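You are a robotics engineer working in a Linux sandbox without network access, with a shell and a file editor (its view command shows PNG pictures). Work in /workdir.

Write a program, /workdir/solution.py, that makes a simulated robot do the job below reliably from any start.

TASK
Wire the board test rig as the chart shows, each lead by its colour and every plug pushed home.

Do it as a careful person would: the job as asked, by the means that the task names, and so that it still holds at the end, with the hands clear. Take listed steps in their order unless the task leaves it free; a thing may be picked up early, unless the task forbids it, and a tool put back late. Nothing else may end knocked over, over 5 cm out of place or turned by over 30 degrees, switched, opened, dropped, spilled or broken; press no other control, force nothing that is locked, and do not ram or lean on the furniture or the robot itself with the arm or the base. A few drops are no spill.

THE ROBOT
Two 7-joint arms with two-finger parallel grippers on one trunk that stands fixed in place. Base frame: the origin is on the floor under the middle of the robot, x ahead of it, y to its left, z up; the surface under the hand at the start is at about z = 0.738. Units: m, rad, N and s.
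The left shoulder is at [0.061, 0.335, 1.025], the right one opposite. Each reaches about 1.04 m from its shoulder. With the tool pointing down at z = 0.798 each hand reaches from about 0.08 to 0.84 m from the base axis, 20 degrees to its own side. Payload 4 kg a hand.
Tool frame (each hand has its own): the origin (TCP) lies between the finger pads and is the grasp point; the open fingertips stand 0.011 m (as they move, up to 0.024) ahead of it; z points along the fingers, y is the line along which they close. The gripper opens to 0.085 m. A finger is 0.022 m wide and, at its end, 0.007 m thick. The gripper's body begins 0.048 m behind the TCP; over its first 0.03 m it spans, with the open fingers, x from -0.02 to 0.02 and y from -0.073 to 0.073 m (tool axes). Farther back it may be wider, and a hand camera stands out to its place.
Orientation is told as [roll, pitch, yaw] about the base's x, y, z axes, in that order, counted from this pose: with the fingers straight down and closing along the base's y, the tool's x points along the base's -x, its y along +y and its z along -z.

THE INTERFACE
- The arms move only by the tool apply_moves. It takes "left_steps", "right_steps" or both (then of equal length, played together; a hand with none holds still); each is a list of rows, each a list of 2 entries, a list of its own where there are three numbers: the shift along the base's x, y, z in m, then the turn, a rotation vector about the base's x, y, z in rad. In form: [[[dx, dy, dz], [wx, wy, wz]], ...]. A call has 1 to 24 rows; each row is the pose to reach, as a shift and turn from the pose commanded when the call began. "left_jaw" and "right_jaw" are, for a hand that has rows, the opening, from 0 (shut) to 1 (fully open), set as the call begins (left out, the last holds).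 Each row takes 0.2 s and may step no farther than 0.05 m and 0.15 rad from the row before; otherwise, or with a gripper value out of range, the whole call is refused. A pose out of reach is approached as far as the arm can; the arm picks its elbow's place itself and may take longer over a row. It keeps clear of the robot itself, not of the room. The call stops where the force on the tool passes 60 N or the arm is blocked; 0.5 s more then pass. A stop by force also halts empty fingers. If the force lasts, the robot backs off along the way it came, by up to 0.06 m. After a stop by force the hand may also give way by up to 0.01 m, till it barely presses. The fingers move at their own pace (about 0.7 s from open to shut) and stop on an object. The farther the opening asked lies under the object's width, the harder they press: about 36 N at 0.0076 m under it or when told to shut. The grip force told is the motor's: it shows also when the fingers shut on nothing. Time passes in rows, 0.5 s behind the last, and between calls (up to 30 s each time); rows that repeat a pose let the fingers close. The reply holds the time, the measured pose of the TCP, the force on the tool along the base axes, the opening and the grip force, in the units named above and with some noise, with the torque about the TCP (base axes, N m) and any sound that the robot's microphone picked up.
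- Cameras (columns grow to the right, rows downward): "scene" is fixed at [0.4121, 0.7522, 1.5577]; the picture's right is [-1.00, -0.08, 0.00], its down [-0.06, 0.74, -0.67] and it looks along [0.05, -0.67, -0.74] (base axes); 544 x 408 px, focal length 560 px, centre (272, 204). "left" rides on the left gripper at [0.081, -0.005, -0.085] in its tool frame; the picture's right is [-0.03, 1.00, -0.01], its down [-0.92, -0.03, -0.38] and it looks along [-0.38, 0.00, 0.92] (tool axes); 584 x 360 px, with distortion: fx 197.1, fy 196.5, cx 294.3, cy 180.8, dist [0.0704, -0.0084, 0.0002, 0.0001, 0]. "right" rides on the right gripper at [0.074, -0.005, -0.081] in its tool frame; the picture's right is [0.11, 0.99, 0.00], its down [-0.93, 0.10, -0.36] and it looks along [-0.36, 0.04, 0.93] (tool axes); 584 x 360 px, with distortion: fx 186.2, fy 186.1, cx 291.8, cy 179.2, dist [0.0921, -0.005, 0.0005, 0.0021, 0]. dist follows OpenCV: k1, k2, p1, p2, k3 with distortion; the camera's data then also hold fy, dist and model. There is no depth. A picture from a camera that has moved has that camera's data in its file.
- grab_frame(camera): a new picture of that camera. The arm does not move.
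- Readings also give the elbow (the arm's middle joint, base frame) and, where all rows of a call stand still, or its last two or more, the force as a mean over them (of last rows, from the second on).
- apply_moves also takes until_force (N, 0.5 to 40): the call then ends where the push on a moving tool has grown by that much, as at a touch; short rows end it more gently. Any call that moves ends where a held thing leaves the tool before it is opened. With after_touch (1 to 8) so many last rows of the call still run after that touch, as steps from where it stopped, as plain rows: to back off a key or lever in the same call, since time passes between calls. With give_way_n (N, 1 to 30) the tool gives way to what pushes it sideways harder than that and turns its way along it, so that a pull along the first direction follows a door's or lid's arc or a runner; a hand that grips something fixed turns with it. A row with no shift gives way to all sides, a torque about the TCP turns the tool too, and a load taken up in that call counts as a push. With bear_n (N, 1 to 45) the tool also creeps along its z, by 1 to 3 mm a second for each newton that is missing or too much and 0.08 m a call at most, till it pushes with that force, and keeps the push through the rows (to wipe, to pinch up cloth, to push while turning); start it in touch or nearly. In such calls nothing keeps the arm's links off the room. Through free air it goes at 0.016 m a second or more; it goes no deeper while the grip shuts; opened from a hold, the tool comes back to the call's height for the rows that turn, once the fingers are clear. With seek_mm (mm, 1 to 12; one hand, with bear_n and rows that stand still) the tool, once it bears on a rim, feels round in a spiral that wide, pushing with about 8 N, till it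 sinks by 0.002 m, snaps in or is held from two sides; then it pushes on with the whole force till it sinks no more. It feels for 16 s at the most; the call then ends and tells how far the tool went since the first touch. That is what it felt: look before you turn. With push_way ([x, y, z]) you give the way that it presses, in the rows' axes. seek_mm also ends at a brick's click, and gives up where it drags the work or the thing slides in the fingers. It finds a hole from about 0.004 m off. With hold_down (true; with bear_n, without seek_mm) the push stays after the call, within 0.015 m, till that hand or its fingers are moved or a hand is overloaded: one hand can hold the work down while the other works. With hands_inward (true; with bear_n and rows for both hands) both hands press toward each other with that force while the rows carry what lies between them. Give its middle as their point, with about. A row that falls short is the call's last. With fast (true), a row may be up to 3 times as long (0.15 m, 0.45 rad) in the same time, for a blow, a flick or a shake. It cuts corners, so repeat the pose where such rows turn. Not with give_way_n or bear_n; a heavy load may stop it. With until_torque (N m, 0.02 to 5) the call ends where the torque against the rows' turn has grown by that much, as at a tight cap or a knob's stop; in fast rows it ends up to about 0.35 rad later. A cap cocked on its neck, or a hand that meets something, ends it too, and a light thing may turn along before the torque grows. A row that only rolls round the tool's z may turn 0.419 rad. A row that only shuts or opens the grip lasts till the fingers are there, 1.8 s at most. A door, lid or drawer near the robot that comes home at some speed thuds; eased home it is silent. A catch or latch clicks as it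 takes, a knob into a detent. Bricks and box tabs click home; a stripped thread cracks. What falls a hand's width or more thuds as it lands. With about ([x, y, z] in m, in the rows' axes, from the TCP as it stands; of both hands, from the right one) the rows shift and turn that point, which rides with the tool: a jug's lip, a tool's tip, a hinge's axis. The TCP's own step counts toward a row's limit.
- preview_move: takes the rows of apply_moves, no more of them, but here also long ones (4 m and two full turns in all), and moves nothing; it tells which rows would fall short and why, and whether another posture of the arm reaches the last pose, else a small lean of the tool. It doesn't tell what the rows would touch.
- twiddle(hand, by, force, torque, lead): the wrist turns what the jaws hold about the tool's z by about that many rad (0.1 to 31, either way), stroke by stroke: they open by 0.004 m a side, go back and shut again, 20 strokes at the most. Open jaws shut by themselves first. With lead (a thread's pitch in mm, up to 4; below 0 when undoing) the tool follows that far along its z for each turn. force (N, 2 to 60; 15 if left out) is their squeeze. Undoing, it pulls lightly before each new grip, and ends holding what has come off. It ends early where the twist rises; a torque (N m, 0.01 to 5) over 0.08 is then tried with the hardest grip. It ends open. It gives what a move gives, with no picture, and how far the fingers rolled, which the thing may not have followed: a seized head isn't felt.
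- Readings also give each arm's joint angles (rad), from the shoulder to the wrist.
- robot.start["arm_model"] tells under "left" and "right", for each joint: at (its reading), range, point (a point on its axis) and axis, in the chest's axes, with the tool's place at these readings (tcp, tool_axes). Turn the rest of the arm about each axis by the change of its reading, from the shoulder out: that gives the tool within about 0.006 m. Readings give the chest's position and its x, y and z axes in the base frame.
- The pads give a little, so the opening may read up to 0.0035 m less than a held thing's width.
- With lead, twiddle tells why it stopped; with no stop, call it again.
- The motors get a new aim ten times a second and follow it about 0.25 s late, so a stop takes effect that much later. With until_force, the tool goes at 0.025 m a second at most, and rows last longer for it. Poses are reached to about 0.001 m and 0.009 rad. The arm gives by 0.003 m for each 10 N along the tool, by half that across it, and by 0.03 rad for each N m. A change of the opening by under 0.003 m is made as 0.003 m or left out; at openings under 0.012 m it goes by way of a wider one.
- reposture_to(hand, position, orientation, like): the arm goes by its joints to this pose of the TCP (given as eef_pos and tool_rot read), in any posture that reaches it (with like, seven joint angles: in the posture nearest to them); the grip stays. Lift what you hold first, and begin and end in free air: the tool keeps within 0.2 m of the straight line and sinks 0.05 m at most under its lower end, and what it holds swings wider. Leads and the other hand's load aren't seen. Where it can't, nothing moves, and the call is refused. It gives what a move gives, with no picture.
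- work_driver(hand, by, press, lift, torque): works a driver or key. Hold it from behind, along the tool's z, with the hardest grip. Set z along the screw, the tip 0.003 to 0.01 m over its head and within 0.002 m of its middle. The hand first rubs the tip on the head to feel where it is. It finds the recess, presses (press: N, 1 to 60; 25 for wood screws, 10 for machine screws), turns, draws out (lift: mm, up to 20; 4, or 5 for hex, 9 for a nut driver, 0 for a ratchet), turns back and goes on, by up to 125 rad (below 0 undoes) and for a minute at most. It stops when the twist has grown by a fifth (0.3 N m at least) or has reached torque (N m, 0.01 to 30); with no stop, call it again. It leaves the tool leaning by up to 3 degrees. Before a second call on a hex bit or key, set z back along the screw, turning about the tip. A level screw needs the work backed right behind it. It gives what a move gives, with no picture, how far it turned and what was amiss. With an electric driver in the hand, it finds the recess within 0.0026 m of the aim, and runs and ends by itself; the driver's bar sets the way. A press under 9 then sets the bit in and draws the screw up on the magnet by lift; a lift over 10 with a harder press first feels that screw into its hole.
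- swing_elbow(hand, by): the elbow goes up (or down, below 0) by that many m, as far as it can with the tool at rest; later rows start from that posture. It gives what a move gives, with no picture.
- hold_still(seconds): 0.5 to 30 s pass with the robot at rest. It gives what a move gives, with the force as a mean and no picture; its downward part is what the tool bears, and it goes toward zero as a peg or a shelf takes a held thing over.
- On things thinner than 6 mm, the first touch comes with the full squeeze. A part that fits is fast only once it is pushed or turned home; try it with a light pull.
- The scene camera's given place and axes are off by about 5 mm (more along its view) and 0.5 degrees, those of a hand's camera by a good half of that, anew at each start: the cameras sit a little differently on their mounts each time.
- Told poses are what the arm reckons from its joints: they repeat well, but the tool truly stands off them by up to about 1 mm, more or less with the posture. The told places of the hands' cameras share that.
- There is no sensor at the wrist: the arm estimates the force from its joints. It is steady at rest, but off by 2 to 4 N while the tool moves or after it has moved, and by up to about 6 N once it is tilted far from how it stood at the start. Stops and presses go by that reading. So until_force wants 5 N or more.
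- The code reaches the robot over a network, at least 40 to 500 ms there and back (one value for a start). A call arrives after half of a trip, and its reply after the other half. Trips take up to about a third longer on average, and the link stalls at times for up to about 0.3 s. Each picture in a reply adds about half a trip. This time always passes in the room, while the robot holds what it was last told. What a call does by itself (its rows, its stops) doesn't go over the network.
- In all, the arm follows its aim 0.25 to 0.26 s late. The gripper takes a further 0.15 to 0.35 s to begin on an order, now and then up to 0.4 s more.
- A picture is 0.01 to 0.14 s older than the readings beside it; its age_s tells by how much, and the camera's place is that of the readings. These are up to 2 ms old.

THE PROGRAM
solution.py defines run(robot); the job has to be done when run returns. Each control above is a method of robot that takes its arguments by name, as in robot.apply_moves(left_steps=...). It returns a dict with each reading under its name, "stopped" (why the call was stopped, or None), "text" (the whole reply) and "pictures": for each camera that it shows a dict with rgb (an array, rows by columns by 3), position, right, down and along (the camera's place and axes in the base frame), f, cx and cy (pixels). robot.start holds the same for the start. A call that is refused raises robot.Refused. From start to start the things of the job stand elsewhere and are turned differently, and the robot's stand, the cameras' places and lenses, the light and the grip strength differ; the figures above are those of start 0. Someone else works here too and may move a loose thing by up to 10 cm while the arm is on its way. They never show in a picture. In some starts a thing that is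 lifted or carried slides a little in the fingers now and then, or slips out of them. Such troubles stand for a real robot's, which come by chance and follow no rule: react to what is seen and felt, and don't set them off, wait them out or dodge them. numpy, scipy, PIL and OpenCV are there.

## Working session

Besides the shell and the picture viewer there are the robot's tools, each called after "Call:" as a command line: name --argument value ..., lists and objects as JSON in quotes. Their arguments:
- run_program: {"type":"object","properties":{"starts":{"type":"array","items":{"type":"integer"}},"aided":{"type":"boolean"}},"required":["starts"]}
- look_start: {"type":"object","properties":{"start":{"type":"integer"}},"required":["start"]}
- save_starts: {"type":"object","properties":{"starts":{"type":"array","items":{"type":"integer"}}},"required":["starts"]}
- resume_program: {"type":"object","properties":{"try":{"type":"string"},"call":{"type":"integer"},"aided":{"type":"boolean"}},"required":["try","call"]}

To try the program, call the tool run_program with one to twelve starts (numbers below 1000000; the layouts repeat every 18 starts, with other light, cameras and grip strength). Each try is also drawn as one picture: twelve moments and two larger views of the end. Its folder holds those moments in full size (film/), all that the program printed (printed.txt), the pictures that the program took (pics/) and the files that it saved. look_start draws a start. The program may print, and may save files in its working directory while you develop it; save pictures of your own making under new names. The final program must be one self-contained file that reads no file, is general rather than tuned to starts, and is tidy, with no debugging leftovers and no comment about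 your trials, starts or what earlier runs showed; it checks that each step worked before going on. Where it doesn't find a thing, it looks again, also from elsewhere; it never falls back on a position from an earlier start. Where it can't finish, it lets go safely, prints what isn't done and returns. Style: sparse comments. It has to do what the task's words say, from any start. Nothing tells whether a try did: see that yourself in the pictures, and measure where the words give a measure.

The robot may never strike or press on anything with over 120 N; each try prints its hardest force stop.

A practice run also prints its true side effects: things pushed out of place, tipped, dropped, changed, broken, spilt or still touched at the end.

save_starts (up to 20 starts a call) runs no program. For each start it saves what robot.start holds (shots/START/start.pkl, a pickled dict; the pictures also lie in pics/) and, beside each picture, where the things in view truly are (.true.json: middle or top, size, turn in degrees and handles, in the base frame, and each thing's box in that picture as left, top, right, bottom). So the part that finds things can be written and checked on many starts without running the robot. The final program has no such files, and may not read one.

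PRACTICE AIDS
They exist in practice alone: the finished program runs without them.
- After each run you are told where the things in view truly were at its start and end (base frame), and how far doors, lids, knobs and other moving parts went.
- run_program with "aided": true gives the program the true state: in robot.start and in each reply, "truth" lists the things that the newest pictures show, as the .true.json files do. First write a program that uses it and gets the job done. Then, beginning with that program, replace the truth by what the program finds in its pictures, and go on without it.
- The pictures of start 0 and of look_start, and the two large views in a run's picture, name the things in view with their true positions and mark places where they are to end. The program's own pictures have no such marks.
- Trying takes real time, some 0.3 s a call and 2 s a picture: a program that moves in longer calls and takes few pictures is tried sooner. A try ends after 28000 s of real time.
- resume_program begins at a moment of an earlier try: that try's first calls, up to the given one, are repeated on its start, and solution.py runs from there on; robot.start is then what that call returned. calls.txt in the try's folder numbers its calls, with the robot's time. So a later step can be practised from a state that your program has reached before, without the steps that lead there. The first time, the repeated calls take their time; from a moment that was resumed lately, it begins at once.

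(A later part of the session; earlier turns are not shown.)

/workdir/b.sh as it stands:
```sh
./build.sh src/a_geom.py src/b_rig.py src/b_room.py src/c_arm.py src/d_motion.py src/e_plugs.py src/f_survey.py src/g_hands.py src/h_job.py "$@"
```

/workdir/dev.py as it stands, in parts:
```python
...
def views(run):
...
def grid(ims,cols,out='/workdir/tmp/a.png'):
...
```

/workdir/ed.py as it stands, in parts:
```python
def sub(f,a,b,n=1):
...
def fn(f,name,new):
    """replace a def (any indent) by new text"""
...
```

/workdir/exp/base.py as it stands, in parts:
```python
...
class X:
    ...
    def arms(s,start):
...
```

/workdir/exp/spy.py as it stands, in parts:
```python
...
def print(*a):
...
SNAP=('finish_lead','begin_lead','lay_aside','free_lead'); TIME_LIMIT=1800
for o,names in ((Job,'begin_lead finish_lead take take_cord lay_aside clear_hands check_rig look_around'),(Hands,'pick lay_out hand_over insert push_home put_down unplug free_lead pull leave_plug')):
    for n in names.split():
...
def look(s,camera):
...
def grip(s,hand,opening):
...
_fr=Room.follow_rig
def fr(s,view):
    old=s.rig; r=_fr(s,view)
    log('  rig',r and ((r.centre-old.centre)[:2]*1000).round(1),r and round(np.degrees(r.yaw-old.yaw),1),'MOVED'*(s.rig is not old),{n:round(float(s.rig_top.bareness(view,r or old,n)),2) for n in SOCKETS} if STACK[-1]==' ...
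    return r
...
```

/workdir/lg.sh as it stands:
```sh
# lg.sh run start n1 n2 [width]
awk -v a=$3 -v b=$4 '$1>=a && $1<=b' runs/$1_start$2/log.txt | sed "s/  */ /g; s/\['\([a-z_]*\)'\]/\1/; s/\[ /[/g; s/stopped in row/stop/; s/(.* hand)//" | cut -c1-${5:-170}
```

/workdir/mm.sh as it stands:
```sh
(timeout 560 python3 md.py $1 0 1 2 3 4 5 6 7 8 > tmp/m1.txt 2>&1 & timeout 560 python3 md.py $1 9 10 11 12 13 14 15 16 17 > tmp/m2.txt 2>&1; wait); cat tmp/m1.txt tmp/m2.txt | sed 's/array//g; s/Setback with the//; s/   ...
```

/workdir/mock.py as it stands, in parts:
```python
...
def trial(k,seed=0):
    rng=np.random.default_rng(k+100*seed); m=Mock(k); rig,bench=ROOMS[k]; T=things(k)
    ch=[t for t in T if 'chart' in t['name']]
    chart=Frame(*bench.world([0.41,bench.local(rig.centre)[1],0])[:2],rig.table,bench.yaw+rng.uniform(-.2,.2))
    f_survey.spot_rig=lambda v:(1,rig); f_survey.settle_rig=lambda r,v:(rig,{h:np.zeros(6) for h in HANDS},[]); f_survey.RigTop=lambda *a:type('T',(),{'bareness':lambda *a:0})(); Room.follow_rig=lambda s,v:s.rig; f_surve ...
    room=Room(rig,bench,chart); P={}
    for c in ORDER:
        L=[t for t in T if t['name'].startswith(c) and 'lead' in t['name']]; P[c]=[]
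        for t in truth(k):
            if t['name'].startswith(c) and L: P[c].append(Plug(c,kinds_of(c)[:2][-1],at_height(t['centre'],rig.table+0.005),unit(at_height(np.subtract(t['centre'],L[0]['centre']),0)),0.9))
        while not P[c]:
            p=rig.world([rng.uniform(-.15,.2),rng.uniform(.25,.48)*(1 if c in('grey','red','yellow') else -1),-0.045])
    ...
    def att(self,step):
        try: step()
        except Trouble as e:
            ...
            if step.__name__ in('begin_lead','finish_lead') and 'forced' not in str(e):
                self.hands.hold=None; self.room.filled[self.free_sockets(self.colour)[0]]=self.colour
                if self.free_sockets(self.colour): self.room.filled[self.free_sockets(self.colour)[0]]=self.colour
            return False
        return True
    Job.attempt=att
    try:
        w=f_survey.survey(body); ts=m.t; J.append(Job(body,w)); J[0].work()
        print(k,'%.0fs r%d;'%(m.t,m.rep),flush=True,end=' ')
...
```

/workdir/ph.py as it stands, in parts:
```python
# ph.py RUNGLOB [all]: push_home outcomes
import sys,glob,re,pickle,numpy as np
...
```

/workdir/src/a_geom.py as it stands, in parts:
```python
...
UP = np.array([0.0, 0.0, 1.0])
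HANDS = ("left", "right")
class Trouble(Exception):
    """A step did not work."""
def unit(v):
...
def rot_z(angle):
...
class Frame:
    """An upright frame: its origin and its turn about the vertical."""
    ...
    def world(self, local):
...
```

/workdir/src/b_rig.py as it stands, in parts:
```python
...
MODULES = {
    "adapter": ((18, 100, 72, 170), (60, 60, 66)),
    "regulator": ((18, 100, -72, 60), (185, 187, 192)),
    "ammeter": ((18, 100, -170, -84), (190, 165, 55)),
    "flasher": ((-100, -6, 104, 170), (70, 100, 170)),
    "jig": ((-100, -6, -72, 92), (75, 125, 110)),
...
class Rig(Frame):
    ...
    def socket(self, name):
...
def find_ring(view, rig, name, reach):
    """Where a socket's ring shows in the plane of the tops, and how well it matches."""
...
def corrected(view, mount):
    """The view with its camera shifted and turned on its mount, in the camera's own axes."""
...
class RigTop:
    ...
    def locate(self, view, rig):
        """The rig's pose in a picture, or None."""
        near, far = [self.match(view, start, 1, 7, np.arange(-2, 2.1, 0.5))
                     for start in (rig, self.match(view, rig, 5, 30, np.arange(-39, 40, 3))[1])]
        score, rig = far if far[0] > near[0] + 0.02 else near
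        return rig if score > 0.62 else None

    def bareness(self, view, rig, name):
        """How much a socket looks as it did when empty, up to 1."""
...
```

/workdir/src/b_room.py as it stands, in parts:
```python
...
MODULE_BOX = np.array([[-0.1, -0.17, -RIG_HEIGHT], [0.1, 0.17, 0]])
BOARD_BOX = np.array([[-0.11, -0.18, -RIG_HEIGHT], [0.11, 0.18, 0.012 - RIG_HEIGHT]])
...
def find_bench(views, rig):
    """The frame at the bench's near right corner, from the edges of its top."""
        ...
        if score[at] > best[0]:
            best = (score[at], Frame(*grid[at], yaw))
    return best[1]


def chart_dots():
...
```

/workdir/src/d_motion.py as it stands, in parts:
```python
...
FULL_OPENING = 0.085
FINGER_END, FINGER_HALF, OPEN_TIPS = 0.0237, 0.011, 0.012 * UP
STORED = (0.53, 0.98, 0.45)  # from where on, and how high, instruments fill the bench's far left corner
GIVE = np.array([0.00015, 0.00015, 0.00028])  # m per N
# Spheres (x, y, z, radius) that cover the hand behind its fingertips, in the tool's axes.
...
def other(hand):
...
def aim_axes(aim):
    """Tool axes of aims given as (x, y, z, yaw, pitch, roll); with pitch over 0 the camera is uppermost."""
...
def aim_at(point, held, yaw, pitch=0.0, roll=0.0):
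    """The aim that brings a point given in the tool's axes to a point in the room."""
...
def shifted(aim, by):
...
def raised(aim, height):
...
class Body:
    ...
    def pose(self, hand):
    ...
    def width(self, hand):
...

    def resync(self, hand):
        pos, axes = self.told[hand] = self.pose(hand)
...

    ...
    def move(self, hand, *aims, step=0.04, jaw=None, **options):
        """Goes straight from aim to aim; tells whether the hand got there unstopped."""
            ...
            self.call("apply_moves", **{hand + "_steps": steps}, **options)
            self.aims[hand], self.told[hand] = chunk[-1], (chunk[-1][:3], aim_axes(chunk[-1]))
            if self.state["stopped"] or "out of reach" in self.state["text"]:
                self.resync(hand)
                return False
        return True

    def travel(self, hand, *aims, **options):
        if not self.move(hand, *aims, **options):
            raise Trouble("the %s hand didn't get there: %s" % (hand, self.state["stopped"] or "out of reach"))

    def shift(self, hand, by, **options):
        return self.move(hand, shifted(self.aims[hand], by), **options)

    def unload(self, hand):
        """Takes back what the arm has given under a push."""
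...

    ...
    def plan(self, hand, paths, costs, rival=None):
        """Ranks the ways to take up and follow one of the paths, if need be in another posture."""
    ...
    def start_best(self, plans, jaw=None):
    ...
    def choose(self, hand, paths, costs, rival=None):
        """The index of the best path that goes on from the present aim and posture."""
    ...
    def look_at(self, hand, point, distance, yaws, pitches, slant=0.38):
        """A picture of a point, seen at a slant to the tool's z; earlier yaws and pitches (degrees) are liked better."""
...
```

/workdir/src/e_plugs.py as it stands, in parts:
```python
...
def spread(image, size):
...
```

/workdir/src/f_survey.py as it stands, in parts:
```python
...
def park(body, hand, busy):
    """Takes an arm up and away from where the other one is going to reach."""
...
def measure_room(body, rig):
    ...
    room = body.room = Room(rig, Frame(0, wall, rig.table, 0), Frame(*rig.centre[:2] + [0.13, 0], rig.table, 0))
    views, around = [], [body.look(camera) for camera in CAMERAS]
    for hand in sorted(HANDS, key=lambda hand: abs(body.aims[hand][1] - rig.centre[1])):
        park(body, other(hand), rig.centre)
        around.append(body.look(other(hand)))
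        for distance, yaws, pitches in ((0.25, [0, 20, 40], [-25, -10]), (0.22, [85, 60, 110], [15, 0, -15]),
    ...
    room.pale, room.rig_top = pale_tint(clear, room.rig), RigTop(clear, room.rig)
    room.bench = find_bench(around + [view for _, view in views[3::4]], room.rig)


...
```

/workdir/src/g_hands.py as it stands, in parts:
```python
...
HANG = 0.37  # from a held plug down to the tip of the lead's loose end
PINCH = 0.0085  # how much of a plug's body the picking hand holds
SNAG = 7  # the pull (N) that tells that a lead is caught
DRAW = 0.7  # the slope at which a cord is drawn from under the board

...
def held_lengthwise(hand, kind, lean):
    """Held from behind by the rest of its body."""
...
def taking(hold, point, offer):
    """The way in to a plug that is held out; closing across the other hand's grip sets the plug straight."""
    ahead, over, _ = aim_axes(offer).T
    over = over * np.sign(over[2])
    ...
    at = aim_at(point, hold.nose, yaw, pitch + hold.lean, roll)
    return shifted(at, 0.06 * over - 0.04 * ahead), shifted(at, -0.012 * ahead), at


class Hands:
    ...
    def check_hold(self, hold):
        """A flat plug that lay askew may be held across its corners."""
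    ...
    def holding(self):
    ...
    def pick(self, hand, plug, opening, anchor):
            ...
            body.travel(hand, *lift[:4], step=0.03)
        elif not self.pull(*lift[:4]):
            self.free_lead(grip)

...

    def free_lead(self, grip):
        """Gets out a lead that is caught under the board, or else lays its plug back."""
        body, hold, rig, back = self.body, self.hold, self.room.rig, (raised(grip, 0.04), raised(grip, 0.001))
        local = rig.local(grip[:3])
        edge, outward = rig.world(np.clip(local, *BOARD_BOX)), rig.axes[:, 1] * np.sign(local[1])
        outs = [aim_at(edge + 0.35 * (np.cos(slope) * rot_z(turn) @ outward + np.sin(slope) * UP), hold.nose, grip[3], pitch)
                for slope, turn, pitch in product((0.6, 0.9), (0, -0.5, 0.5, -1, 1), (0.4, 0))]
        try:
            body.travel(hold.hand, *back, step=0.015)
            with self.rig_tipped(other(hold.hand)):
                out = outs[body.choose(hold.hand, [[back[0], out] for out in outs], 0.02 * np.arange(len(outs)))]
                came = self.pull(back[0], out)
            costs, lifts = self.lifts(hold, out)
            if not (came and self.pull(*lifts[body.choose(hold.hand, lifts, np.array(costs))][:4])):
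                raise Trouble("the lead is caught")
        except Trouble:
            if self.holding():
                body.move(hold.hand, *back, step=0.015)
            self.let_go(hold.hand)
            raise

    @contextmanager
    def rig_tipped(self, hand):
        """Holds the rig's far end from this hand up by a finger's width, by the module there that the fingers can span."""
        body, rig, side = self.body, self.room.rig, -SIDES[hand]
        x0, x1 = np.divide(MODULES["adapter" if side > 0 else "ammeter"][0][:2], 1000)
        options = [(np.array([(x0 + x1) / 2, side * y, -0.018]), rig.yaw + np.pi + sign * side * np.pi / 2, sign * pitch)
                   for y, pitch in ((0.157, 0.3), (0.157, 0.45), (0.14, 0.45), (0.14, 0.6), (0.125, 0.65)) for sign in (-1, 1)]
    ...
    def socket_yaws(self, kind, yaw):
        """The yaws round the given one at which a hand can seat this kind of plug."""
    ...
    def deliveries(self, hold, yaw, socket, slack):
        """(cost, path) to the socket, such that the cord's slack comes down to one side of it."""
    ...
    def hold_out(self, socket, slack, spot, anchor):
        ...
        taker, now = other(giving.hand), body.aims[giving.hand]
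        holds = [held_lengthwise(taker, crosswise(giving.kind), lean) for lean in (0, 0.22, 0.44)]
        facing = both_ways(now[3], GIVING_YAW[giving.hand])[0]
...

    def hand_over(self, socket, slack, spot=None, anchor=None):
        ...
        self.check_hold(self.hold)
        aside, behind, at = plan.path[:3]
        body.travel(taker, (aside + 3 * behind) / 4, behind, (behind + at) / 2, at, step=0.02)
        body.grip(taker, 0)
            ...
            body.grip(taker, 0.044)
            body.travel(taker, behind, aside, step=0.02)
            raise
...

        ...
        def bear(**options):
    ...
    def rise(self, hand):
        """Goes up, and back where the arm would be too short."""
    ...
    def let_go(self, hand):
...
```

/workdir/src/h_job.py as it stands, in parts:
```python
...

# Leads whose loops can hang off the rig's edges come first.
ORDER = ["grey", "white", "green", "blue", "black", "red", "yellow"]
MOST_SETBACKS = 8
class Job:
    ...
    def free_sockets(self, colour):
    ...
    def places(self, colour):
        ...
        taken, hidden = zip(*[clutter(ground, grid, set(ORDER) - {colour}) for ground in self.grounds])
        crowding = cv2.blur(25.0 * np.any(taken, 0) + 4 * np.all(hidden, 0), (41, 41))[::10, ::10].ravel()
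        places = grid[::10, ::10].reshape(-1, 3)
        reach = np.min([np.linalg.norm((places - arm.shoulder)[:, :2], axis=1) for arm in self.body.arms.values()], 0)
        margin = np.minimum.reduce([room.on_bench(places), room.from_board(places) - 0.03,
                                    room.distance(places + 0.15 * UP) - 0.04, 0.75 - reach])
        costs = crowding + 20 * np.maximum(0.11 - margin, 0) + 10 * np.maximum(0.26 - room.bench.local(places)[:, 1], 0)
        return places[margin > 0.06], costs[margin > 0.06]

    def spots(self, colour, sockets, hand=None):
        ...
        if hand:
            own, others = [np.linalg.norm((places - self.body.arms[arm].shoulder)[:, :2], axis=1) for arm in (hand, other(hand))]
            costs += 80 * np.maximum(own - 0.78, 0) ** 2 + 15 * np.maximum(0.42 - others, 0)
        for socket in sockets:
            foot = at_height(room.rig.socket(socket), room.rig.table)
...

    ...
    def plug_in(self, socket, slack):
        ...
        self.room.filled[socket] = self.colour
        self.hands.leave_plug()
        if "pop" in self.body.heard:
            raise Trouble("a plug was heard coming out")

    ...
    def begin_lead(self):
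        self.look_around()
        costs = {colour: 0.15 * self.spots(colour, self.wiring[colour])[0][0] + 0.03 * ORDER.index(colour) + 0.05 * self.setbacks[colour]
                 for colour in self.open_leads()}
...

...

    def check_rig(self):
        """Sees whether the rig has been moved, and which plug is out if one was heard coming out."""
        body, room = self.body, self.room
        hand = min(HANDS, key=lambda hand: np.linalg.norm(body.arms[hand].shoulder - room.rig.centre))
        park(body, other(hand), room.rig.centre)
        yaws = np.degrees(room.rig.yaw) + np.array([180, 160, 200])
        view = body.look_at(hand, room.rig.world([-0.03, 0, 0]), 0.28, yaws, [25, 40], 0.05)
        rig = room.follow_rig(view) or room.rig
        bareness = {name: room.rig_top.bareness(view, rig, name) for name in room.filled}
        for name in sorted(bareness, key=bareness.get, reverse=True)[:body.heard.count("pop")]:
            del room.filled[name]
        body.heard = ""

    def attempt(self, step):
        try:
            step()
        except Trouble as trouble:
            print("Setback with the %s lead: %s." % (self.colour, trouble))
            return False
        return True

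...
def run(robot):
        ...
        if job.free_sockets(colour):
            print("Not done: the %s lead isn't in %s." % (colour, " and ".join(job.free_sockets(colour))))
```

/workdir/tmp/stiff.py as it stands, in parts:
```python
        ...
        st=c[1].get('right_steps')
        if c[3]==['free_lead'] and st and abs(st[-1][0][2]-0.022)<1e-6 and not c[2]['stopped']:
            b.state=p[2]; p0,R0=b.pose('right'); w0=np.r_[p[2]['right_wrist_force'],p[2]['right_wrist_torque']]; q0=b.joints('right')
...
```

```bash
cd /workdir && mkdir -p old/src_w8 && cp src/*.py old/src_w8/
cat > tmp/e.py <<'E'
from ed import *
sub('d','GIVE = np.array([0.00015, 0.00015, 0.00028])','GIVE = np.array([0.0002, 0.0002, 0.00055])')
fn('d','follow_rig','''
    def follow_rig(self, view, least_score=0.68):
        """Takes the rig's pose from a picture if it has been moved; tells the pose that the picture shows, if any."""
        score, seen = self.rig_top.locate(view, self.rig)
        if score < least_score:
            return None
        if np.linalg.norm(seen.world(MODULE_BOX) - self.rig.world(MODULE_BOX), axis=1).max() > 0.005:
            self.rig = seen
        return seen
''')
sub('src/b_rig.py','''        """The rig's pose in a picture, or None."""''','''        """How well the rig shows in a picture, and its pose."""''')
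sub('src/b_rig.py','''        score, rig = far if far[0] > near[0] + 0.02 else near
        return rig if score > 0.62 else None''','''        return far if far[0] > near[0] + 0.02 else near''')
sub('d','''            self.aims[hand], self.told[hand] = chunk[-1], (chunk[-1][:3], aim_axes(chunk[-1]))
            if self.state["stopped"] or "out of reach" in self.state["text"]:
                self.resync(hand)
                return False
        return True
''','''            self.aims[hand], self.told[hand] = chunk[-1], (chunk[-1][:3], aim_axes(chunk[-1]))
            if self.state["stopped"] or "out of reach" in self.state["text"]:
                for halted in HANDS if self.state["stopped"] else [hand]:
                    self.resync(halted)
                return False
        if len(rows) > 3 and np.linalg.norm(self.force(hand)) < 6:
            # In free air the hand comes to rest where the robot really aims it.
            aim = self.aims[hand] = shifted(last, 0.4 * (self.pose(hand)[0] - last[:3]))
            self.told[hand] = aim[:3], aim_axes(aim)
        return True
''')
# bench fit from hand views only
sub('f','''    views, around = [], [body.look(camera) for camera in CAMERAS]''','''    views, around = [], [(hand, body.look(hand)) for hand in HANDS]''')
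sub('f','''around.append(body.look(other(hand)))''','''around.append((other(hand), body.look(other(hand))))''')
sub('f','''find_bench(around + [view for _, view in views[3::4]], room.rig)''','''find_bench([corrected(view, body.mounts[hand]) for hand, view in around + views], room.rig)''')
sub('src/b_room.py','''            best = (score[at], Frame(*grid[at], yaw))
    return best[1]''','''            best = (score[at], Frame(*grid[at], yaw))
    if best[1] is None:
        raise Trouble("the bench's edges don't show")
    return best[1]''')
# hands
sub('g','''SNAG = 7  # the pull (N) that tells that a lead is caught
''','''PULLS = {"free": 8, "pinched": 16, "hooked": 28}  # the most (N) that a lead is pulled with, by how it lies
''')
sub('g','''    ahead, over, _ = aim_axes(offer).T''','''    ahead, over, beyond = aim_axes(offer).T''')
sub('g','''    return shifted(at, 0.06 * over - 0.04 * ahead), shifted(at, -0.012 * ahead), at
''','''    above = shifted(at, 0.06 * over - 0.04 * ahead)
    return shifted(above, 0.06 * beyond + 0.015 * UP), above, shifted(at, -0.012 * ahead), at
''')
sub('g','''        aside, behind, at = plan.path[:3]
        body.travel(taker, (aside + 3 * behind) / 4, behind, (behind + at) / 2, at, step=0.02)''','''        aside, above, behind, at = plan.path[:4]
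        body.travel(taker, above, (above + 3 * behind) / 4, behind, (behind + at) / 2, at, step=0.02)''')
sub('g','''            body.travel(taker, behind, aside, step=0.02)''','''            body.travel(taker, behind, above, aside, step=0.02)''')
sub('g','''        elif not self.pull(*lift[:4]):''','''        elif not self.pull("free", *lift[:4]):''')
fn('g','pull','''
    def pull(self, lie, *aims):
        """Lifts a lead on with care; tells whether it came along."""
        came = self.body.move(self.hold.hand, *aims, step=0.045, until_force=PULLS[lie]) or not self.body.state["stopped"]
        self.check_hold(self.hold)
        return came
''')
fn('g','free_lead','''
    def free_lead(self, grip):
        """Gets out a lead that is caught under the board, or else lays its plug back."""
        body, hold, rig, back = self.body, self.hold, self.room.rig, (raised(grip, 0.04), raised(grip, 0.001))
        local = rig.local(grip[:3])
        edge, outward = rig.world(np.clip(local, *BOARD_BOX)), rig.axes[:, 1] * np.sign(local[1])
        outs = [aim_at(edge + 0.27 * (np.cos(slope) * rot_z(turn) @ outward + np.sin(slope) * UP), hold.nose, grip[3], pitch)
                for slope, turn, pitch in product((0.5, 0.9), (0, -0.5, 0.5), (0.4, 0))]
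        costs, lifts = self.lifts(hold, grip, None, [(0.05 * i, [back[0], out]) for i, out in enumerate(outs)])
        try:
            body.travel(hold.hand, *back, step=0.015)
            with self.rig_held(other(hold.hand)) as brace:
                *way, high = lifts[body.choose(hold.hand, [lift[:4] for lift in lifts], np.array(costs))][:4]
                brace()
                if self.pull("pinched", *way, high):
                    return
                # A cord that runs round a foot raises that corner, till its other plug passes beneath.
                brace()
                if not self.pull("hooked", high):
                    raise Trouble("the lead is caught")
        except Trouble:
            if self.holding():
                body.move(hold.hand, *back, step=0.015)
            self.let_go(hold.hand)
            raise
        raise Trouble("the pull may have turned its plug in the fingers")
''')
fn('g','rig_tipped','''
    def rig_held(self, hand):
        """Holds the rig's far end from this hand; gives a move that takes weight off it, or presses on it if there is no grip."""
        body, rig, side = self.body, self.room.rig, -SIDES[hand]
        x0, x1 = np.divide(MODULES["adapter" if side > 0 else "ammeter"][0][:2], 1000)
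        options = [(np.array([(x0 + x1) / 2, side * y, -0.018]), rig.yaw + np.pi + sign * side * np.pi / 2, sign * pitch)
                   for y, pitch in ((0.157, 0.3), (0.157, 0.45), (0.14, 0.45), (0.14, 0.6), (0.125, 0.65)) for sign in (-1, 1)]
        grips = [aim_at(rig.world(place), OPEN_TIPS, yaw, pitch) for place, yaw, pitch in options]
        plans = body.plan(hand, [[raised(grip, 0.07), raised(grip, 0.025)] for grip in grips], 0.1 * np.arange(len(grips)))
        place, yaw, pitch = options[body.start_best(plans, jaw=FULL_OPENING).index]
        seen = self.room.follow_rig(body.look(hand)) or rig
        try:
            for play in (0, 0.0015, -0.0015, 0.003, -0.003):
                aim = aim_at(seen.world(place + [play, 0, 0]), OPEN_TIPS, yaw + seen.yaw - rig.yaw, pitch)
                body.travel(hand, raised(aim, 0.03), step=0.02)
                if body.move(hand, aim, until_force=12) or body.aims[hand][2] < aim[2] + 0.007:
                    body.grip(hand, 0)
                    break
            gripped = x1 - x0 - 0.005 < body.width(hand) < FULL_OPENING - 0.0003
            strain = 0.028 * UP + 0.004 * unit(aim[:3] - body.arms[hand].shoulder) if gripped else -0.02 * UP
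            yield lambda: body.shift(hand, strain, step=0.005)
        finally:
            body.shift(hand, body.pose(hand)[0] - body.aims[hand][:3], step=0.005)
            body.grip(hand, FULL_OPENING)
            body.shift(hand, 0.05 * UP, step=0.015)
            self.rise(hand)
            park(body, hand, rig.centre)
''')
fn('g','insert','''
    def hover(self, socket, slack):
        """Brings the plug over its socket; tells the aim at which it will be home."""
        body, hold, rig = self.body, self.hold, None
        for height in (0.03, 0.1, 0.03, 0.14, 0.06):
            if rig is not self.room.rig:
                rig = self.room.rig
                costs, paths = zip(*self.deliveries(hold, body.aims[hold.hand][3], socket, slack))
                *path, home = paths[body.choose(hold.hand, paths, np.array(costs))]
            body.travel(hold.hand, *path, raised(home, hold.kind.pin + height))
            view, path = body.look(hold.hand), []
            ring, score = find_ring(view, rig, socket, 0.006)
            seen = self.room.follow_rig(view, 0.76 if score > 0.65 else 0.68)
            if rig is self.room.rig and (score > 0.65 or seen):
                return shifted(home, (ring if score > 0.65 else seen.socket(socket)) - rig.socket(socket))
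        raise Trouble(socket + " doesn't show")

    def insert(self, socket, slack):
        body, hold, home = self.body, self.hold, self.hover(socket, slack)
        hand, mouth = hold.hand, raised(home, hold.kind.pin + 0.0005)
        self.seated[socket] = hold, home[3]
        seeks = (1.5, 2.5, 4) if hold.kind in USB_KINDS else (4, 6, 8)
        for stir, seek, force in zip((0, 0.016, 0.02), seeks, (28, 34, 40)):
            body.travel(hand, raised(mouth, 0.004), step=0.01)
            if stir:  # the pin pushes aside any cord that lies in the way
                spiral = [shifted(mouth, min(turn / 6, 1) * stir * rot_z(turn)[:, 0]) for turn in np.linspace(0, 12.5, 20)]
                body.travel(hand, *spiral, raised(mouth, 0.002))
            if self.push_home(home, {"bear_n": force, "seek_mm": seek}, FIRM_PUSH):
                return
            body.move(hand, raised(body.aims[hand], mouth[2] + 0.012 - body.aims[hand][2]), step=0.004)
            body.resync(hand)
        raise Trouble("the plug didn't go into " + socket)
''')
fn('g','push_home','''
    def push_home(self, home, *pushes):
        """Pushes in these ways, unless the pin stays on the rim; tells whether the plug snapped in."""
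        body, hand, seated = self.body, self.hold.hand, self.count_seated()
        for options in pushes:
            body.move(hand, *[body.aims[hand]] * 4, push_way=[0, 0, -1], **options)
            on_rim = body.pose(hand)[0][2] > home[2] + self.hold.kind.pin - 0.001
            body.unload(hand)
            if self.count_seated() > seated or on_rim:
                break
        return self.count_seated() > seated

    def count_seated(self):
        """Each plug snaps as it goes home and pops as it comes out."""
        return self.body.heard.count("snap") - self.body.heard.count("pop")
''')
sub('g','''DRAW = 0.7''','''FIRM_PUSH = {"bear_n": 45, "give_way_n": 2}
DRAW = 0.7''')
fn('g','unplug','''
    def regrip(self, socket, onward=()):
        """Grips a plug where it was seated; tells the aims at these further (height, tilt) pairs, or None if it isn't there."""
        body, (hold, yaw), goal = self.body, self.seated[socket], self.room.rig.socket(socket)
        hand, yaws, colour = hold.hand, self.socket_yaws(hold.kind, yaw), self.room.filled.pop(socket)
        paths = [[aim_at(goal + height * UP, hold.nose, turn, hold.lean + tilt) for height, tilt in ((0.1, 0), (0, 0), *onward)] for turn in yaws]
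        try:
            park(body, other(hand), goal)
            path = body.start_best(body.plan(hand, paths, np.abs(yaws - yaw)), jaw=hold.kind.width + 0.012).path
            seen = self.room.follow_rig(body.look(hand)) or self.room.rig
            home, *rest = [shifted(aim, seen.socket(socket) - goal) for aim in path[1:]]
            body.move(hand, home, until_force=15)
            body.grip(hand, 0)
        finally:
            self.room.filled[socket] = colour
        if abs(body.width(hand) - hold.kind.width - 0.001) > 0.0025:
            return self.let_go(hand)
        self.hold = hold
        return rest

    def unplug(self, socket):
        """Pulls a plug out again and lifts its lead clear."""
        aims = self.regrip(socket, [(0.03, 0), (HANG - 0.05, 0.5)])
        if aims is None:
            raise Trouble("the plug in %s can't be gripped" % socket)
        seated = self.count_seated()
        self.body.move(self.hold.hand, aims[0], step=0.003)
        if self.count_seated() == seated:
            self.body.shift(self.hold.hand, self.body.pose(self.hold.hand)[0] - self.body.aims[self.hold.hand][:3], step=0.005)
            self.leave_plug(UP)
            raise Trouble("the plug in %s doesn't come out" % socket)
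        del self.room.filled[socket]
        if not self.pull("free", aims[1]):
            raise Trouble("the lead is caught")
''')
fn('g','leave_plug','''
    def leave_plug(self, slack):
        """Draws the fingers sideways off a seated plug, away from its cord, and up; another way where they catch."""
        body, hand, self.hold = self.body, self.hold.hand, None
        start = body.aims[hand]
        away = rot_z(start[3])[:, 0] * -np.copysign(0.02, rot_z(start[3])[:, 0] @ slack)
        body.grip(hand, body.width(hand) + 0.011)
        for way in (away, -away, 1.3 * away):
            aside = shifted(start, way + 0.002 * UP)
            body.move(hand, start, aside, raised(aside, 0.008), step=0.008)
            if body.move(hand, raised(aside, 0.07), until_force=7) or not body.state["stopped"]:
                break
            body.move(hand, aside, step=0.012)
        self.rise(hand)
''')
sub('h','self.hands.leave_plug()','self.hands.leave_plug(slack)')
sub('h','''        if "pop" in self.body.heard:''','''        if self.hands.count_seated() < len(self.room.filled):''')
sub('h','''# Leads whose loops can hang off the rig's edges come first.
ORDER = ["grey", "white", "green", "blue", "black", "red", "yellow"]''','''# Leads whose loops can hang off the rig's edges come first. The adapter stays free for long, to hold the rig by.
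ORDER = {"white": 0, "green": 0.03, "blue": 0.06, "black": 0.09, "red": 0.12, "yellow": 0.15, "grey": 0.6}''')
sub('h','0.03 * ORDER.index(colour)','ORDER[colour]')
fn('h','check_rig','''
    def check_rig(self):
        """Sees whether the rig has been moved; if a plug was heard coming out, feels for it and pushes it home again."""
        body, room, hands = self.body, self.room, self.hands
        hand = min(HANDS, key=lambda hand: np.linalg.norm(body.arms[hand].shoulder - room.rig.centre))
        park(body, other(hand), room.rig.centre)
        yaws = np.degrees(room.rig.yaw) + np.array([180, 160, 200])
        view = body.look_at(hand, room.rig.world([-0.03, 0, 0]), 0.28, yaws, [25, 40], 0.05)
        rig = room.follow_rig(view, 0.62) or room.rig
        doubts = {name: room.rig_top.bareness(view, rig, name) + 0.2 * (colour == self.colour) + 0.1 * (i + 1 == len(room.filled))
                  for i, (name, colour) in enumerate(room.filled.items())}
        for name in sorted(doubts, key=doubts.get, reverse=True):
            if hands.count_seated() >= len(room.filled):
                break
            if hands.regrip(name) is None:
                del room.filled[name]
            else:
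                hands.push_home(body.aims[hands.hold.hand], FIRM_PUSH)
                hands.leave_plug(UP)
''')
E
PYTHONPATH=. python3 tmp/e.py && grep -n "def finish_lead" -A16 src/h_job.py | head -3
```

```text
171:    def finish_lead(self):
172-        colour, place = self.colour, self.loose_ends[self.colour]
173-        anchor, (socket,) = self.anchor(colour), self.free_sockets(colour)
```

```bash
cd /workdir && bash lg.sh 027 50 689 695 220; cat > tmp/e.py <<'E'
from ed import *
sub('g','self.seated[socket] = hold, home[3]','self.seated[socket] = hold, home[3], slack')
sub('g','body, (hold, yaw), goal = self.body, self.seated[socket]','body, (hold, yaw, _), goal = self.body, self.seated[socket]')
fn('g','unplug','''
    def unplug(self, socket):
        """Pulls a plug out again and lifts its lead clear."""
        body, aims = self.body, self.regrip(socket, [(0.03, 0), (HANG - 0.05, 0.5)])
        if aims is None:
            raise Trouble("the plug in %s can't be gripped" % socket)
        hand, seated = self.hold.hand, self.count_seated()
        body.move(hand, *aims[:1] * 10, step=0.003)
        if self.count_seated() == seated:
            body.relax(hand)
            self.leave_plug(socket)
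            raise Trouble("the plug in %s doesn't come out" % socket)
        del self.room.filled[socket]
        if not self.pull("free", aims[1]):
            raise Trouble("the lead is caught")
''')
sub('g','def leave_plug(self, slack):','def leave_plug(self, socket):')
sub('g','''        start = body.aims[hand]
        away =''','''        start, slack = body.aims[hand], self.seated[socket][2]
        away =''')
sub('g','''            body.shift(hand, body.pose(hand)[0] - body.aims[hand][:3], step=0.005)
''','''            body.relax(hand)
''')
sub('d','''    def unload(self, hand):''','''    def relax(self, hand):
        """Aims the hand where it is."""
        self.shift(hand, self.pose(hand)[0] - self.aims[hand][:3], step=0.005)

    def unload(self, hand):''')
sub('h','self.hands.leave_plug(slack)','self.hands.leave_plug(socket)')
sub('h','hands.leave_plug(UP)','hands.leave_plug(name)')
sub('h','''cv2.blur(25.0 * np.any(taken, 0) + 4 * np.all(hidden, 0), (41, 41))''','''spread(30.0 * np.any(taken, 0) + 4 * np.all(hidden, 0), 41)''')
sub('h','''            print("Not done: the %s lead isn't in %s." % (colour, " and ".join(job.free_sockets(colour))))
''','''            print("Not done: the %s lead isn't in %s." % (colour, " and ".join(job.free_sockets(colour))))
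    if job.hands.count_seated() < len(job.room.filled):
        print("Not done: a plug that was heard coming out isn't home again.")
''')
sub('exp/spy.py','''def fr(s,view):
    old=s.rig; r=_fr(s,view)''','''def fr(s,view,*a):
    old=s.rig; r=_fr(s,view,*a)''')
sub('exp/spy.py','unplug free_lead','unplug regrip free_lead')
sub('mock.py','Room.follow_rig=lambda s,v:s.rig','Room.follow_rig=lambda s,v,*a:s.rig')
E
PYTHONPATH=. python3 tmp/e.py && sed -n 120,225p src/e_plugs.py
```

```text
689 1781s take 
689 1781s unplug DC OUT
693 1797s unplug right [0.6486 0.2096 0.8226] F [-3. -0.7 4.3] w 0.01 
694 1801s unplug right [0.6479 0.2077 0.8236] F [-0.5 2. 4. ] w 0.01 stop 12 : the arm was blocked; the commanded pose is now the measured one
694 1801s Traceback (most recent call last):
    for i, j in sorted(peaks, key=lambda at: -thick[tuple(at)])[:5]:
        patch = cv2.getRectSubPix(share, (65, 65), (float(j), float(i)))
        scores = np.array([likeness(patch, *shape)[24:41, 24:41] for _, _, shape in shapes])
        for _ in range(2):
            k, a, b = np.unravel_index(scores.argmax(), scores.shape)
            kind, turn, _ = shapes[k]
            if scores[k, a, b] > 0.45:
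                found.append(Plug(colour, kind, grid[i, j] + [(a - 8) * step, (b - 8) * step, 0], rot_z(turn)[:, 0], scores[k, a, b]))
            scores[:, np.abs((np.mgrid[:17, :17].transpose(1, 2, 0) - [a, b]) @ rot_z(turn)[:2, 1]) < 5] = 0
    return found


def match_plug(ground, plug, reach):
    """The plug moved and turned across the line of sight to where it matches the picture best."""
    step, ray = 0.0006, unit(plug.centre - ground.view.pos)
    across = unit(np.cross(ray, plug.axis))
    slant = np.arcsin(np.clip([ray @ plug.axis, across[2]], -0.8, 0.8))
    a, b = np.mgrid[-60:61, -24:25] * step
    shape, weight = outline(plug.kind, a, b, slant)
    core = ground.sample(plug.centre + a[46:75, 21:28, None] * plug.axis + b[46:75, 21:28, None] * across)[0]
    tint, usual = np.median(core, (0, 1)) + 1e-6, ground.tints[plug.colour]
    n = round(reach / step)
    a, b = np.mgrid[-60 - n:61 + n, -24 - n:25 + n] * step
    turns_tried, results = np.linspace(-0.15, 0.15, 7), []
    for turn in turns_tried:
        u, v = np.array([[np.cos(turn), np.sin(turn)], [-np.sin(turn), np.cos(turn)]]) @ [plug.axis, across]
        share = share_of(ground.sample(plug.centre + a[..., None] * u + b[..., None] * v)[0], tint)
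        at, score = peak(likeness(share, shape, weight)[60:-60, 24:-24])
        results.append((score, plug.centre + (at - n) * step @ [u, v]))
    scores = np.array([score for score, _ in results])
    k = scores.argmax()
    turn = turns_tried[k]
    if 0 < k < 6 and scores[k - 1:k + 2].min() > 0:
        turn += 0.025 * (scores[k - 1] - scores[k + 1]) / min(scores[k - 1] - 2 * scores[k] + scores[k + 1], -1e-9)
    hue = np.arccos(np.clip(unit(tint) @ unit(usual), -1, 1))
    depth = np.log(np.linalg.norm(tint) / np.linalg.norm(usual))
    return plug._replace(centre=results[k][1], axis=plug.axis * np.cos(turn) + across * np.sin(turn),
                         score=scores[k] - 0.6 * hue ** 2 - 0.35 * depth ** 2)


def laid_flat(ground, plug):
    """The plug put back on the bench along the line of sight."""
    rays = plug.centre + np.outer([-0.01, 0.01], plug.axis) - ground.view.pos
    ends = ground.view.on_plane(rays, ground.table + plug.kind.height / 2)
    return plug._replace(centre=ends.mean(0), axis=unit(ends[1] - ends[0]))


def overlap(a, b):
    gap = b.centre - a.centre
    return abs(gap @ a.axis) < 0.02 and abs(np.cross(a.axis, gap)[2]) < 0.007


def refit(ground, plug, reach, colours):
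    """The best match near a plug, of any of these colours and their kinds, either way round."""
    tries = [laid_flat(ground, plug._replace(colour=colour, kind=kind, axis=sign * plug.axis))
             for colour in colours for kind in kinds_of(colour) for sign in (1, -1)]
    return laid_flat(ground, max((match_plug(ground, one, reach) for one in tries), key=lambda one: one.score))


def clutter(ground, points, colours):
    """Which points of a grid are taken by things of these colours, and which are hidden."""
    contrast, seen = ground.sample(points)
    return np.max([share_of(contrast, ground.tints[colour]) for colour in colours], 0) > 0.45, ~seen


def finger_room(ground, plug):
    """How crowded it is where the fingers come down beside a plug, and the best opening for them."""
    options = []
    for play, cost in ((0.007, 0.0), (0.004, 0.02)):
        across = plug.kind.width / 2 + np.arange(0.0035, play + 0.008, 0.001)
        along = plug.kind.body / 2 + np.arange(-0.011, 0.016, 0.001)
        points = (plug.centre + along[:, None, None] * plug.axis
                  + np.concatenate([across, -across])[:, None] * np.cross(UP, plug.axis))
        taken, hidden = clutter(ground, points, ground.tints)
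        options.append((taken.mean() + 0.5 * hidden.mean() + cost, plug.kind.width + 2 * play))
    return min(options)


def find_plugs(ground, colours):
    """The plugs that lie on the bench in a picture, clearest first."""
    found = [refit(ground, rough, 0.005, look_alikes(colour)) for colour in colours for rough in spot_plugs(ground, colour)]
    kept = []
    for plug in sorted(found, key=lambda plug: -plug.score):
        if plug.score > 0.6 and not any(overlap(known, plug) for known in kept):
            kept.append(plug)
    return [plug for plug in kept if plug.colour in colours]


def find_cords(ground, colour):
    """Places where a cord of this hue lies by itself."""
    grid = plane_grid(np.array([*ground.view.pos[:2], ground.table + CORD.height / 2]), 0.25, 0.25, 0.001)
    contrast, seen = ground.sample(grid)
    share, strength = share_of(contrast, ground.tints[colour]), np.linalg.norm(contrast, axis=-1) + ~seen
    turns_tried, scores = np.radians(np.arange(0, 180, 7.5)), []
    for turn in turns_tried:
        along, across, _ = np.abs(plane_grid(0, 0.025, 0.025, 0.001) @ rot_z(turn)).astype(np.float32).transpose(2, 0, 1)
        weight = np.float32((along < 0.018) & (across < 0.014))
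        beside = weight * (across > 0.004)
        scores.append(likeness(share, np.exp(-(across / 0.0025) ** 2), weight) - cv2.filter2D(strength, -1, beside / beside.sum()))
    best, turn, found = np.max(scores, 0), turns_tried[np.argmax(scores, 0)], []
    for i, j in np.argwhere((best == cv2.dilate(best, disc(8))) & (best > 0.55)):
        axis = rot_z(turn[i, j])[:, 0]
        tint = ground.sample(grid[i, j] + np.linspace(-0.015, 0.015, 20)[:, None, None] * axis)[0].mean((0, 1))
        if max(ground.tints, key=lambda name: tint @ unit(ground.tints[name])) in look_alikes(colour):
            found.append(Plug(colour, CORD, grid[i, j], axis, best[i, j]))
    return found
```

```bash
cd /workdir && cat > tmp/e.py <<'E'
from ed import *
sub('g','self.seated[socket] = hold, home[3], slack','self.seated[socket] = hold.kind, home[3], slack')
fn('g','regrip','''
    def regrip(self, socket, onward=()):
        """Grips a plug where it was seated; tells the aims at these further (height, tilt) pairs, or None if it isn't there."""
        body, (kind, yaw, _), goal = self.body, self.seated[socket], self.room.rig.socket(socket)
        hand, colour = body.nearest(goal), self.room.filled.pop(socket)
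        options = [(held_lengthwise(hand, kind, lean), turn) for lean in LEANS for turn in self.socket_yaws(kind, yaw)]
        paths = [[aim_at(goal + height * UP, hold.nose, turn, hold.lean + tilt) for height, tilt in ((0.1, 0), (0, 0), *onward)]
                 for hold, turn in options]
        try:
            park(body, other(hand), goal)
            plan = body.start_best(body.plan(hand, paths, [abs(turn - yaw) + 2 * hold.lean for hold, turn in options]), jaw=kind.width + 0.012)
            seen = self.room.follow_rig(body.look(hand)) or self.room.rig
            home, *rest = [shifted(aim, seen.socket(socket) - goal) for aim in plan.path[1:]]
            body.move(hand, home, until_force=15)
            body.grip(hand, 0)
        finally:
            self.room.filled[socket] = colour
        if abs(body.width(hand) - kind.width - 0.001) > 0.0025:
            return self.let_go(hand)
        self.hold = options[plan.index][0]
        return rest
''')
sub('g','for lean in (0, 0.22, 0.44)]','for lean in LEANS]')
sub('g','''FIRM_PUSH =''','''LEANS = (0, 0.22, 0.44)  # of the hand against a plug that it pushes; leaning, it reaches farther
FIRM_PUSH =''')
sub('d','''    def resync(self, hand):''','''    def nearest(self, point):
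        return min(HANDS, key=lambda hand: np.linalg.norm(self.arms[hand].shoulder - point))

    def resync(self, hand):''')
sub('h','''        hand = min(HANDS, key=lambda hand: np.linalg.norm(body.arms[hand].shoulder - room.rig.centre))
''','''        hand = body.nearest(room.rig.centre)
''')
E
PYTHONPATH=. python3 tmp/e.py && bash b.sh exp/spy.py && bash mm.sh 1
```

```text
0 944s r12; 1 964s r14; 2 932s r9; 3 924s r11; 4 953s r9; 5 962s r17; nopick green [0.3 0.3 0.74] 144 {None: 55} [((1, 'j3'), 152)] [ 0.5 -0.4 1.01 1.57 0. 0. ]
 nopick green [0.3 0.3 0.74] 175 {None: 56} [((0, 'j3'), 88), ((1, 'j3'), 64)] [ 0.51 -0.23 0.97 1.61 0.09 0. ]
 nopick green [0.3 0.3 0.74] 130 {None: 55} [((0, 'j3'), 80), ((1, 'j3'), 72)] [ 0.51 -0.23 0.97 1.61 0.09 0. ]
 6 green the plug in TEST - doesn't come out ['finish_lead', 'unplug'] 
Traceback (most recent call last):
 File "/workdir/md.py", line 38, in <module>
 for k in sys.argv[2:]: trial(int(k),int(sys.argv[1]))
 ~~~~~^^^^^^^^^^^^^^^^^^^^^^^^^
 File "/workdir/mock.py", line 75, in trial
 w=f_survey.survey(body); ts=m.t; J.append(Job(body,w)); J[0].work()
 ~~~~~~~~~^^
 File "/workdir/src/h_job.py", line 236, in work
 self.attempt(self.check_rig)
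 ~~~~~~~~~~~~^^^^^^^^^^^^^^^^
 File "/workdir/mock.py", line 65, in att
 try: step()
 ~~~~^^
 File "/workdir/src/h_job.py", line 214, in check_rig
 if hands.regrip(name) is None:
 ~~~~~~~~~~~~^^^^^^
 File "/workdir/src/g_hands.py", line 339, in regrip
 body, (kind, yaw, _), goal = self.body, self.seated[socket], self.room.rig.socket(socket)
 ~~~~~~~~~~~^^^^^^^^
KeyError: 'VOLTMETER -'
```

```bash
cd /workdir && cat > tmp/e.py <<'E'
from ed import *
sub('h','''        reach = np.min([np.linalg.norm((places - arm.shoulder)[:, :2], axis=1) for arm in self.body.arms.values()], 0)
''','''        reach = np.where(room.rig.local(places)[:, 1] > 0, *[self.body.span(hand, places) for hand in HANDS])
''')
sub('h','''        costs = crowding + 20 * np.maximum(0.11 - margin, 0) + 10 * np.maximum(0.26 - room.bench.local(places)[:, 1], 0)
''','''        costs = crowding + [20, 10, 15] @ np.maximum([0.11 - margin, 0.26 - room.bench.local(places)[:, 1], 0.4 - reach], 0)
''')
sub('h','''            own, others = [np.linalg.norm((places - self.body.arms[arm].shoulder)[:, :2], axis=1) for arm in (hand, other(hand))]
            costs += 80 * np.maximum(own - 0.78, 0) ** 2 + 15 * np.maximum(0.42 - others, 0)
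''','''            costs += 80 * np.maximum(self.body.span(hand, places) - 0.78, 0) ** 2
''')
sub('d','''    def nearest(self, point):
        return min(HANDS, key=lambda hand: np.linalg.norm(self.arms[hand].shoulder - point))
''','''    def span(self, hand, points):
        """How far out from this hand's shoulder points lie."""
        return np.linalg.norm((points - self.arms[hand].shoulder)[..., :2], axis=-1)

    def nearest(self, point):
        return min(HANDS, key=lambda hand: self.span(hand, point))
''')
sub('mock.py','''    Job.attempt=att
''','''    Job.attempt=att; Job.check_rig=lambda s:None
''')
sub('mock.py','''self.hands.hold=None; self.room''','''self.hands.hold=None; body.heard+='snapsnap'; self.room''')
E
PYTHONPATH=. python3 tmp/e.py && bash b.sh exp/spy.py && bash mm.sh 1
```

```text
0 908s r5; 1 967s r19; 2 923s r9; 3 913s r10; 4 943s r9; 5 940s r14; nopick red [0.3 0.35 0.74] 139 {None: 55} [((0, 'j3'), 80), ((1, 'j3'), 72)] [ 0.51 -0.23 0.97 1.61 0.09 0. ]
6 952s r15; 7 983s r24; nopick black [ 0.61 -0.34 0.74] 10 {'room19': 16, None: 39} [((1, 'room5'), 104)] [0.67 0.14 0.97 4.52 0.09 0. ]
8 918s r7; 9 945s r19; nopick black [ 0.57 -0.13 0.74] 16 {'room19': 18, None: 35} [((1, 'room5'), 96)] [0.51 0.35 0.97 4.83 0.09 0. ]
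10 916s r9; 11 966s r18; 12 945s r11; 13 937s r10; 14 940s r14; 15 911s r7; 16 920s r15; 17 968s r19; 
```

```bash
cd /workdir && cat > exp/only.py <<'E'
TIME_LIMIT=520
_ol=Job.open_leads
Job.open_leads=lambda s:[c for c in _ol(s) if c in('yellow','grey')]
E
bash b.sh exp/spy.py exp/only.py
```

```text
(no output)
```

Call:
run_program --starts '[52,45]'

```text
start 52: the program ran to its end; ended at 521 s after 201 calls; force stops 0; side effects: none; picture: runs/031_start52/film.png
truly, at the start (base frame, m): grey test lead middle [0.62, 0.265, 0.749]; grey barrel plug middle [0.596, 0.37, 0.751], turned 5.0 degrees; grey barrel plug middle [0.635, 0.37, 0.751], turned -178.0 degrees; red test lead middle [0.374, 0.283, 0.749]; red banana plug middle [0.337, 0.386, 0.751], turned 11.0 degrees; red banana plug middle [0.377, 0.394, 0.751], turned -169.0 degrees; yellow test lead middle [0.461, 0.17, 0.748]; yellow banana plug middle [0.393, 0.257, 0.751], turned 25.0 degrees; yellow banana plug middle [0.429, 0.276, 0.751], turned -147.0 degrees; black test lead middle [0.548, -0.229, 0.749]; black banana plug middle [0.645, -0.177, 0.751], turned -76.0 degrees; black banana plug middle [0.654, -0.216, 0.751], turned 105.0 degrees; blue test lead middle [0.673, -0.344, 0.75]; blue banana plug middle [0.77, -0.285, 0.751], turned 140.0 degrees; blue banana plug middle [0.74, -0.281, 0.751], turned 133.0 degrees; green test lead middle [0.495, -0.375, 0.749]
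truly, at the end (base frame, m): grey test lead middle [0.525, 0.32, 0.749]; grey barrel plug middle [0.491, 0.284, 0.752], turned -76.0 degrees; grey barrel plug middle [0.55, 0.269, 0.751], turned 106.0 degrees; red test lead middle [0.364, 0.246, 0.749]; red banana plug middle [0.344, 0.35, 0.751], turned 4.0 degrees; red banana plug middle [0.383, 0.357, 0.751], turned -179.0 degrees; yellow test lead middle [0.585, -0.021, 0.832]; yellow banana plug middle [0.653, -0.014, 0.806], turned 5.0 degrees; yellow banana plug middle [0.531, 0.021, 0.803], turned 8.0 degrees; black test lead middle [0.544, -0.228, 0.749]; black banana plug middle [0.645, -0.177, 0.751], turned -75.0 degrees; black banana plug middle [0.646, -0.216, 0.751], turned 108.0 degrees; blue test lead middle [0.673, -0.344, 0.75]; blue banana plug middle [0.77, -0.285, 0.751], turned 140.0 degrees; blue banana plug middle [0.74, -0.281, 0.751], turned 133.0 degrees; green test lead middle [0.495, -0.375, 0.749]
SystemError: time 
4 setbacks, 520 s sim, 974 s real

start 45: the program ran to its end; ended at 446 s after 169 calls; force stops 0; side effects: none; picture: runs/031_start45/film.png
truly, at the start (base frame, m): grey test lead middle [0.679, 0.065, 0.738]; grey barrel plug middle [0.632, 0.163, 0.74], turned 28.0 degrees; grey barrel plug middle [0.695, 0.17, 0.74], turned 177.0 degrees; red test lead middle [0.449, 0.2, 0.738]; red banana plug middle [0.48, 0.273, 0.74], turned 157.0 degrees; red banana plug middle [0.444, 0.312, 0.74], turned -31.0 degrees; yellow test lead middle [0.531, 0.217, 0.738]; yellow banana plug middle [0.552, 0.336, 0.74], turned -40.0 degrees; yellow banana plug middle [0.595, 0.288, 0.74], turned -45.0 degrees; black test lead middle [0.381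, -0.313, 0.739]; black banana plug middle [0.49, -0.32, 0.74], turned -103.0 degrees; black banana plug middle [0.481, -0.359, 0.74], turned 114.0 degrees; blue test lead middle [0.283, -0.336, 0.739]; blue banana plug middle [0.384, -0.367, 0.74], turned 110.0 degrees; blue banana plug middle [0.334, -0.453, 0.74], turned 40.0 degrees; green test lead middle [0.376, -0.362, 0.739]
truly, at the end (base frame, m): grey test lead middle [0.566, -0.021, 0.819]; grey barrel plug middle [0.622, 0.005, 0.794], turned -136.0 degrees; grey barrel plug middle [0.569, -0.06, 0.794], turned 30.0 degrees; red test lead middle [0.449, 0.2, 0.738]; red banana plug middle [0.48, 0.273, 0.74], turned 157.0 degrees; red banana plug middle [0.444, 0.312, 0.74], turned -31.0 degrees; yellow test lead middle [0.435, -0.127, 0.81]; yellow banana plug middle [0.46, -0.213, 0.79], turned -2.0 degrees; yellow banana plug middle [0.452, -0.086, 0.79], turned 82.0 degrees; black test lead middle [0.381, -0.313, 0.739]; black banana plug middle [0.49, -0.32, 0.74], turned -103.0 degrees; black banana plug middle [0.481, -0.359, 0.74], turned 114.0 degrees; blue test lead middle [0.283, -0.336, 0.739]; blue banana plug middle [0.384, -0.367, 0.74], turned 110.0 degrees; blue banana plug middle [0.334, -0.453, 0.74], turned 40.0 degrees; green test lead middle [0.376, -0.362, 0.739]
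169 Not done: the white lead isn't in FLASHER USB and JIG USB. 
5 setbacks, 446 s sim, 797 s real
```

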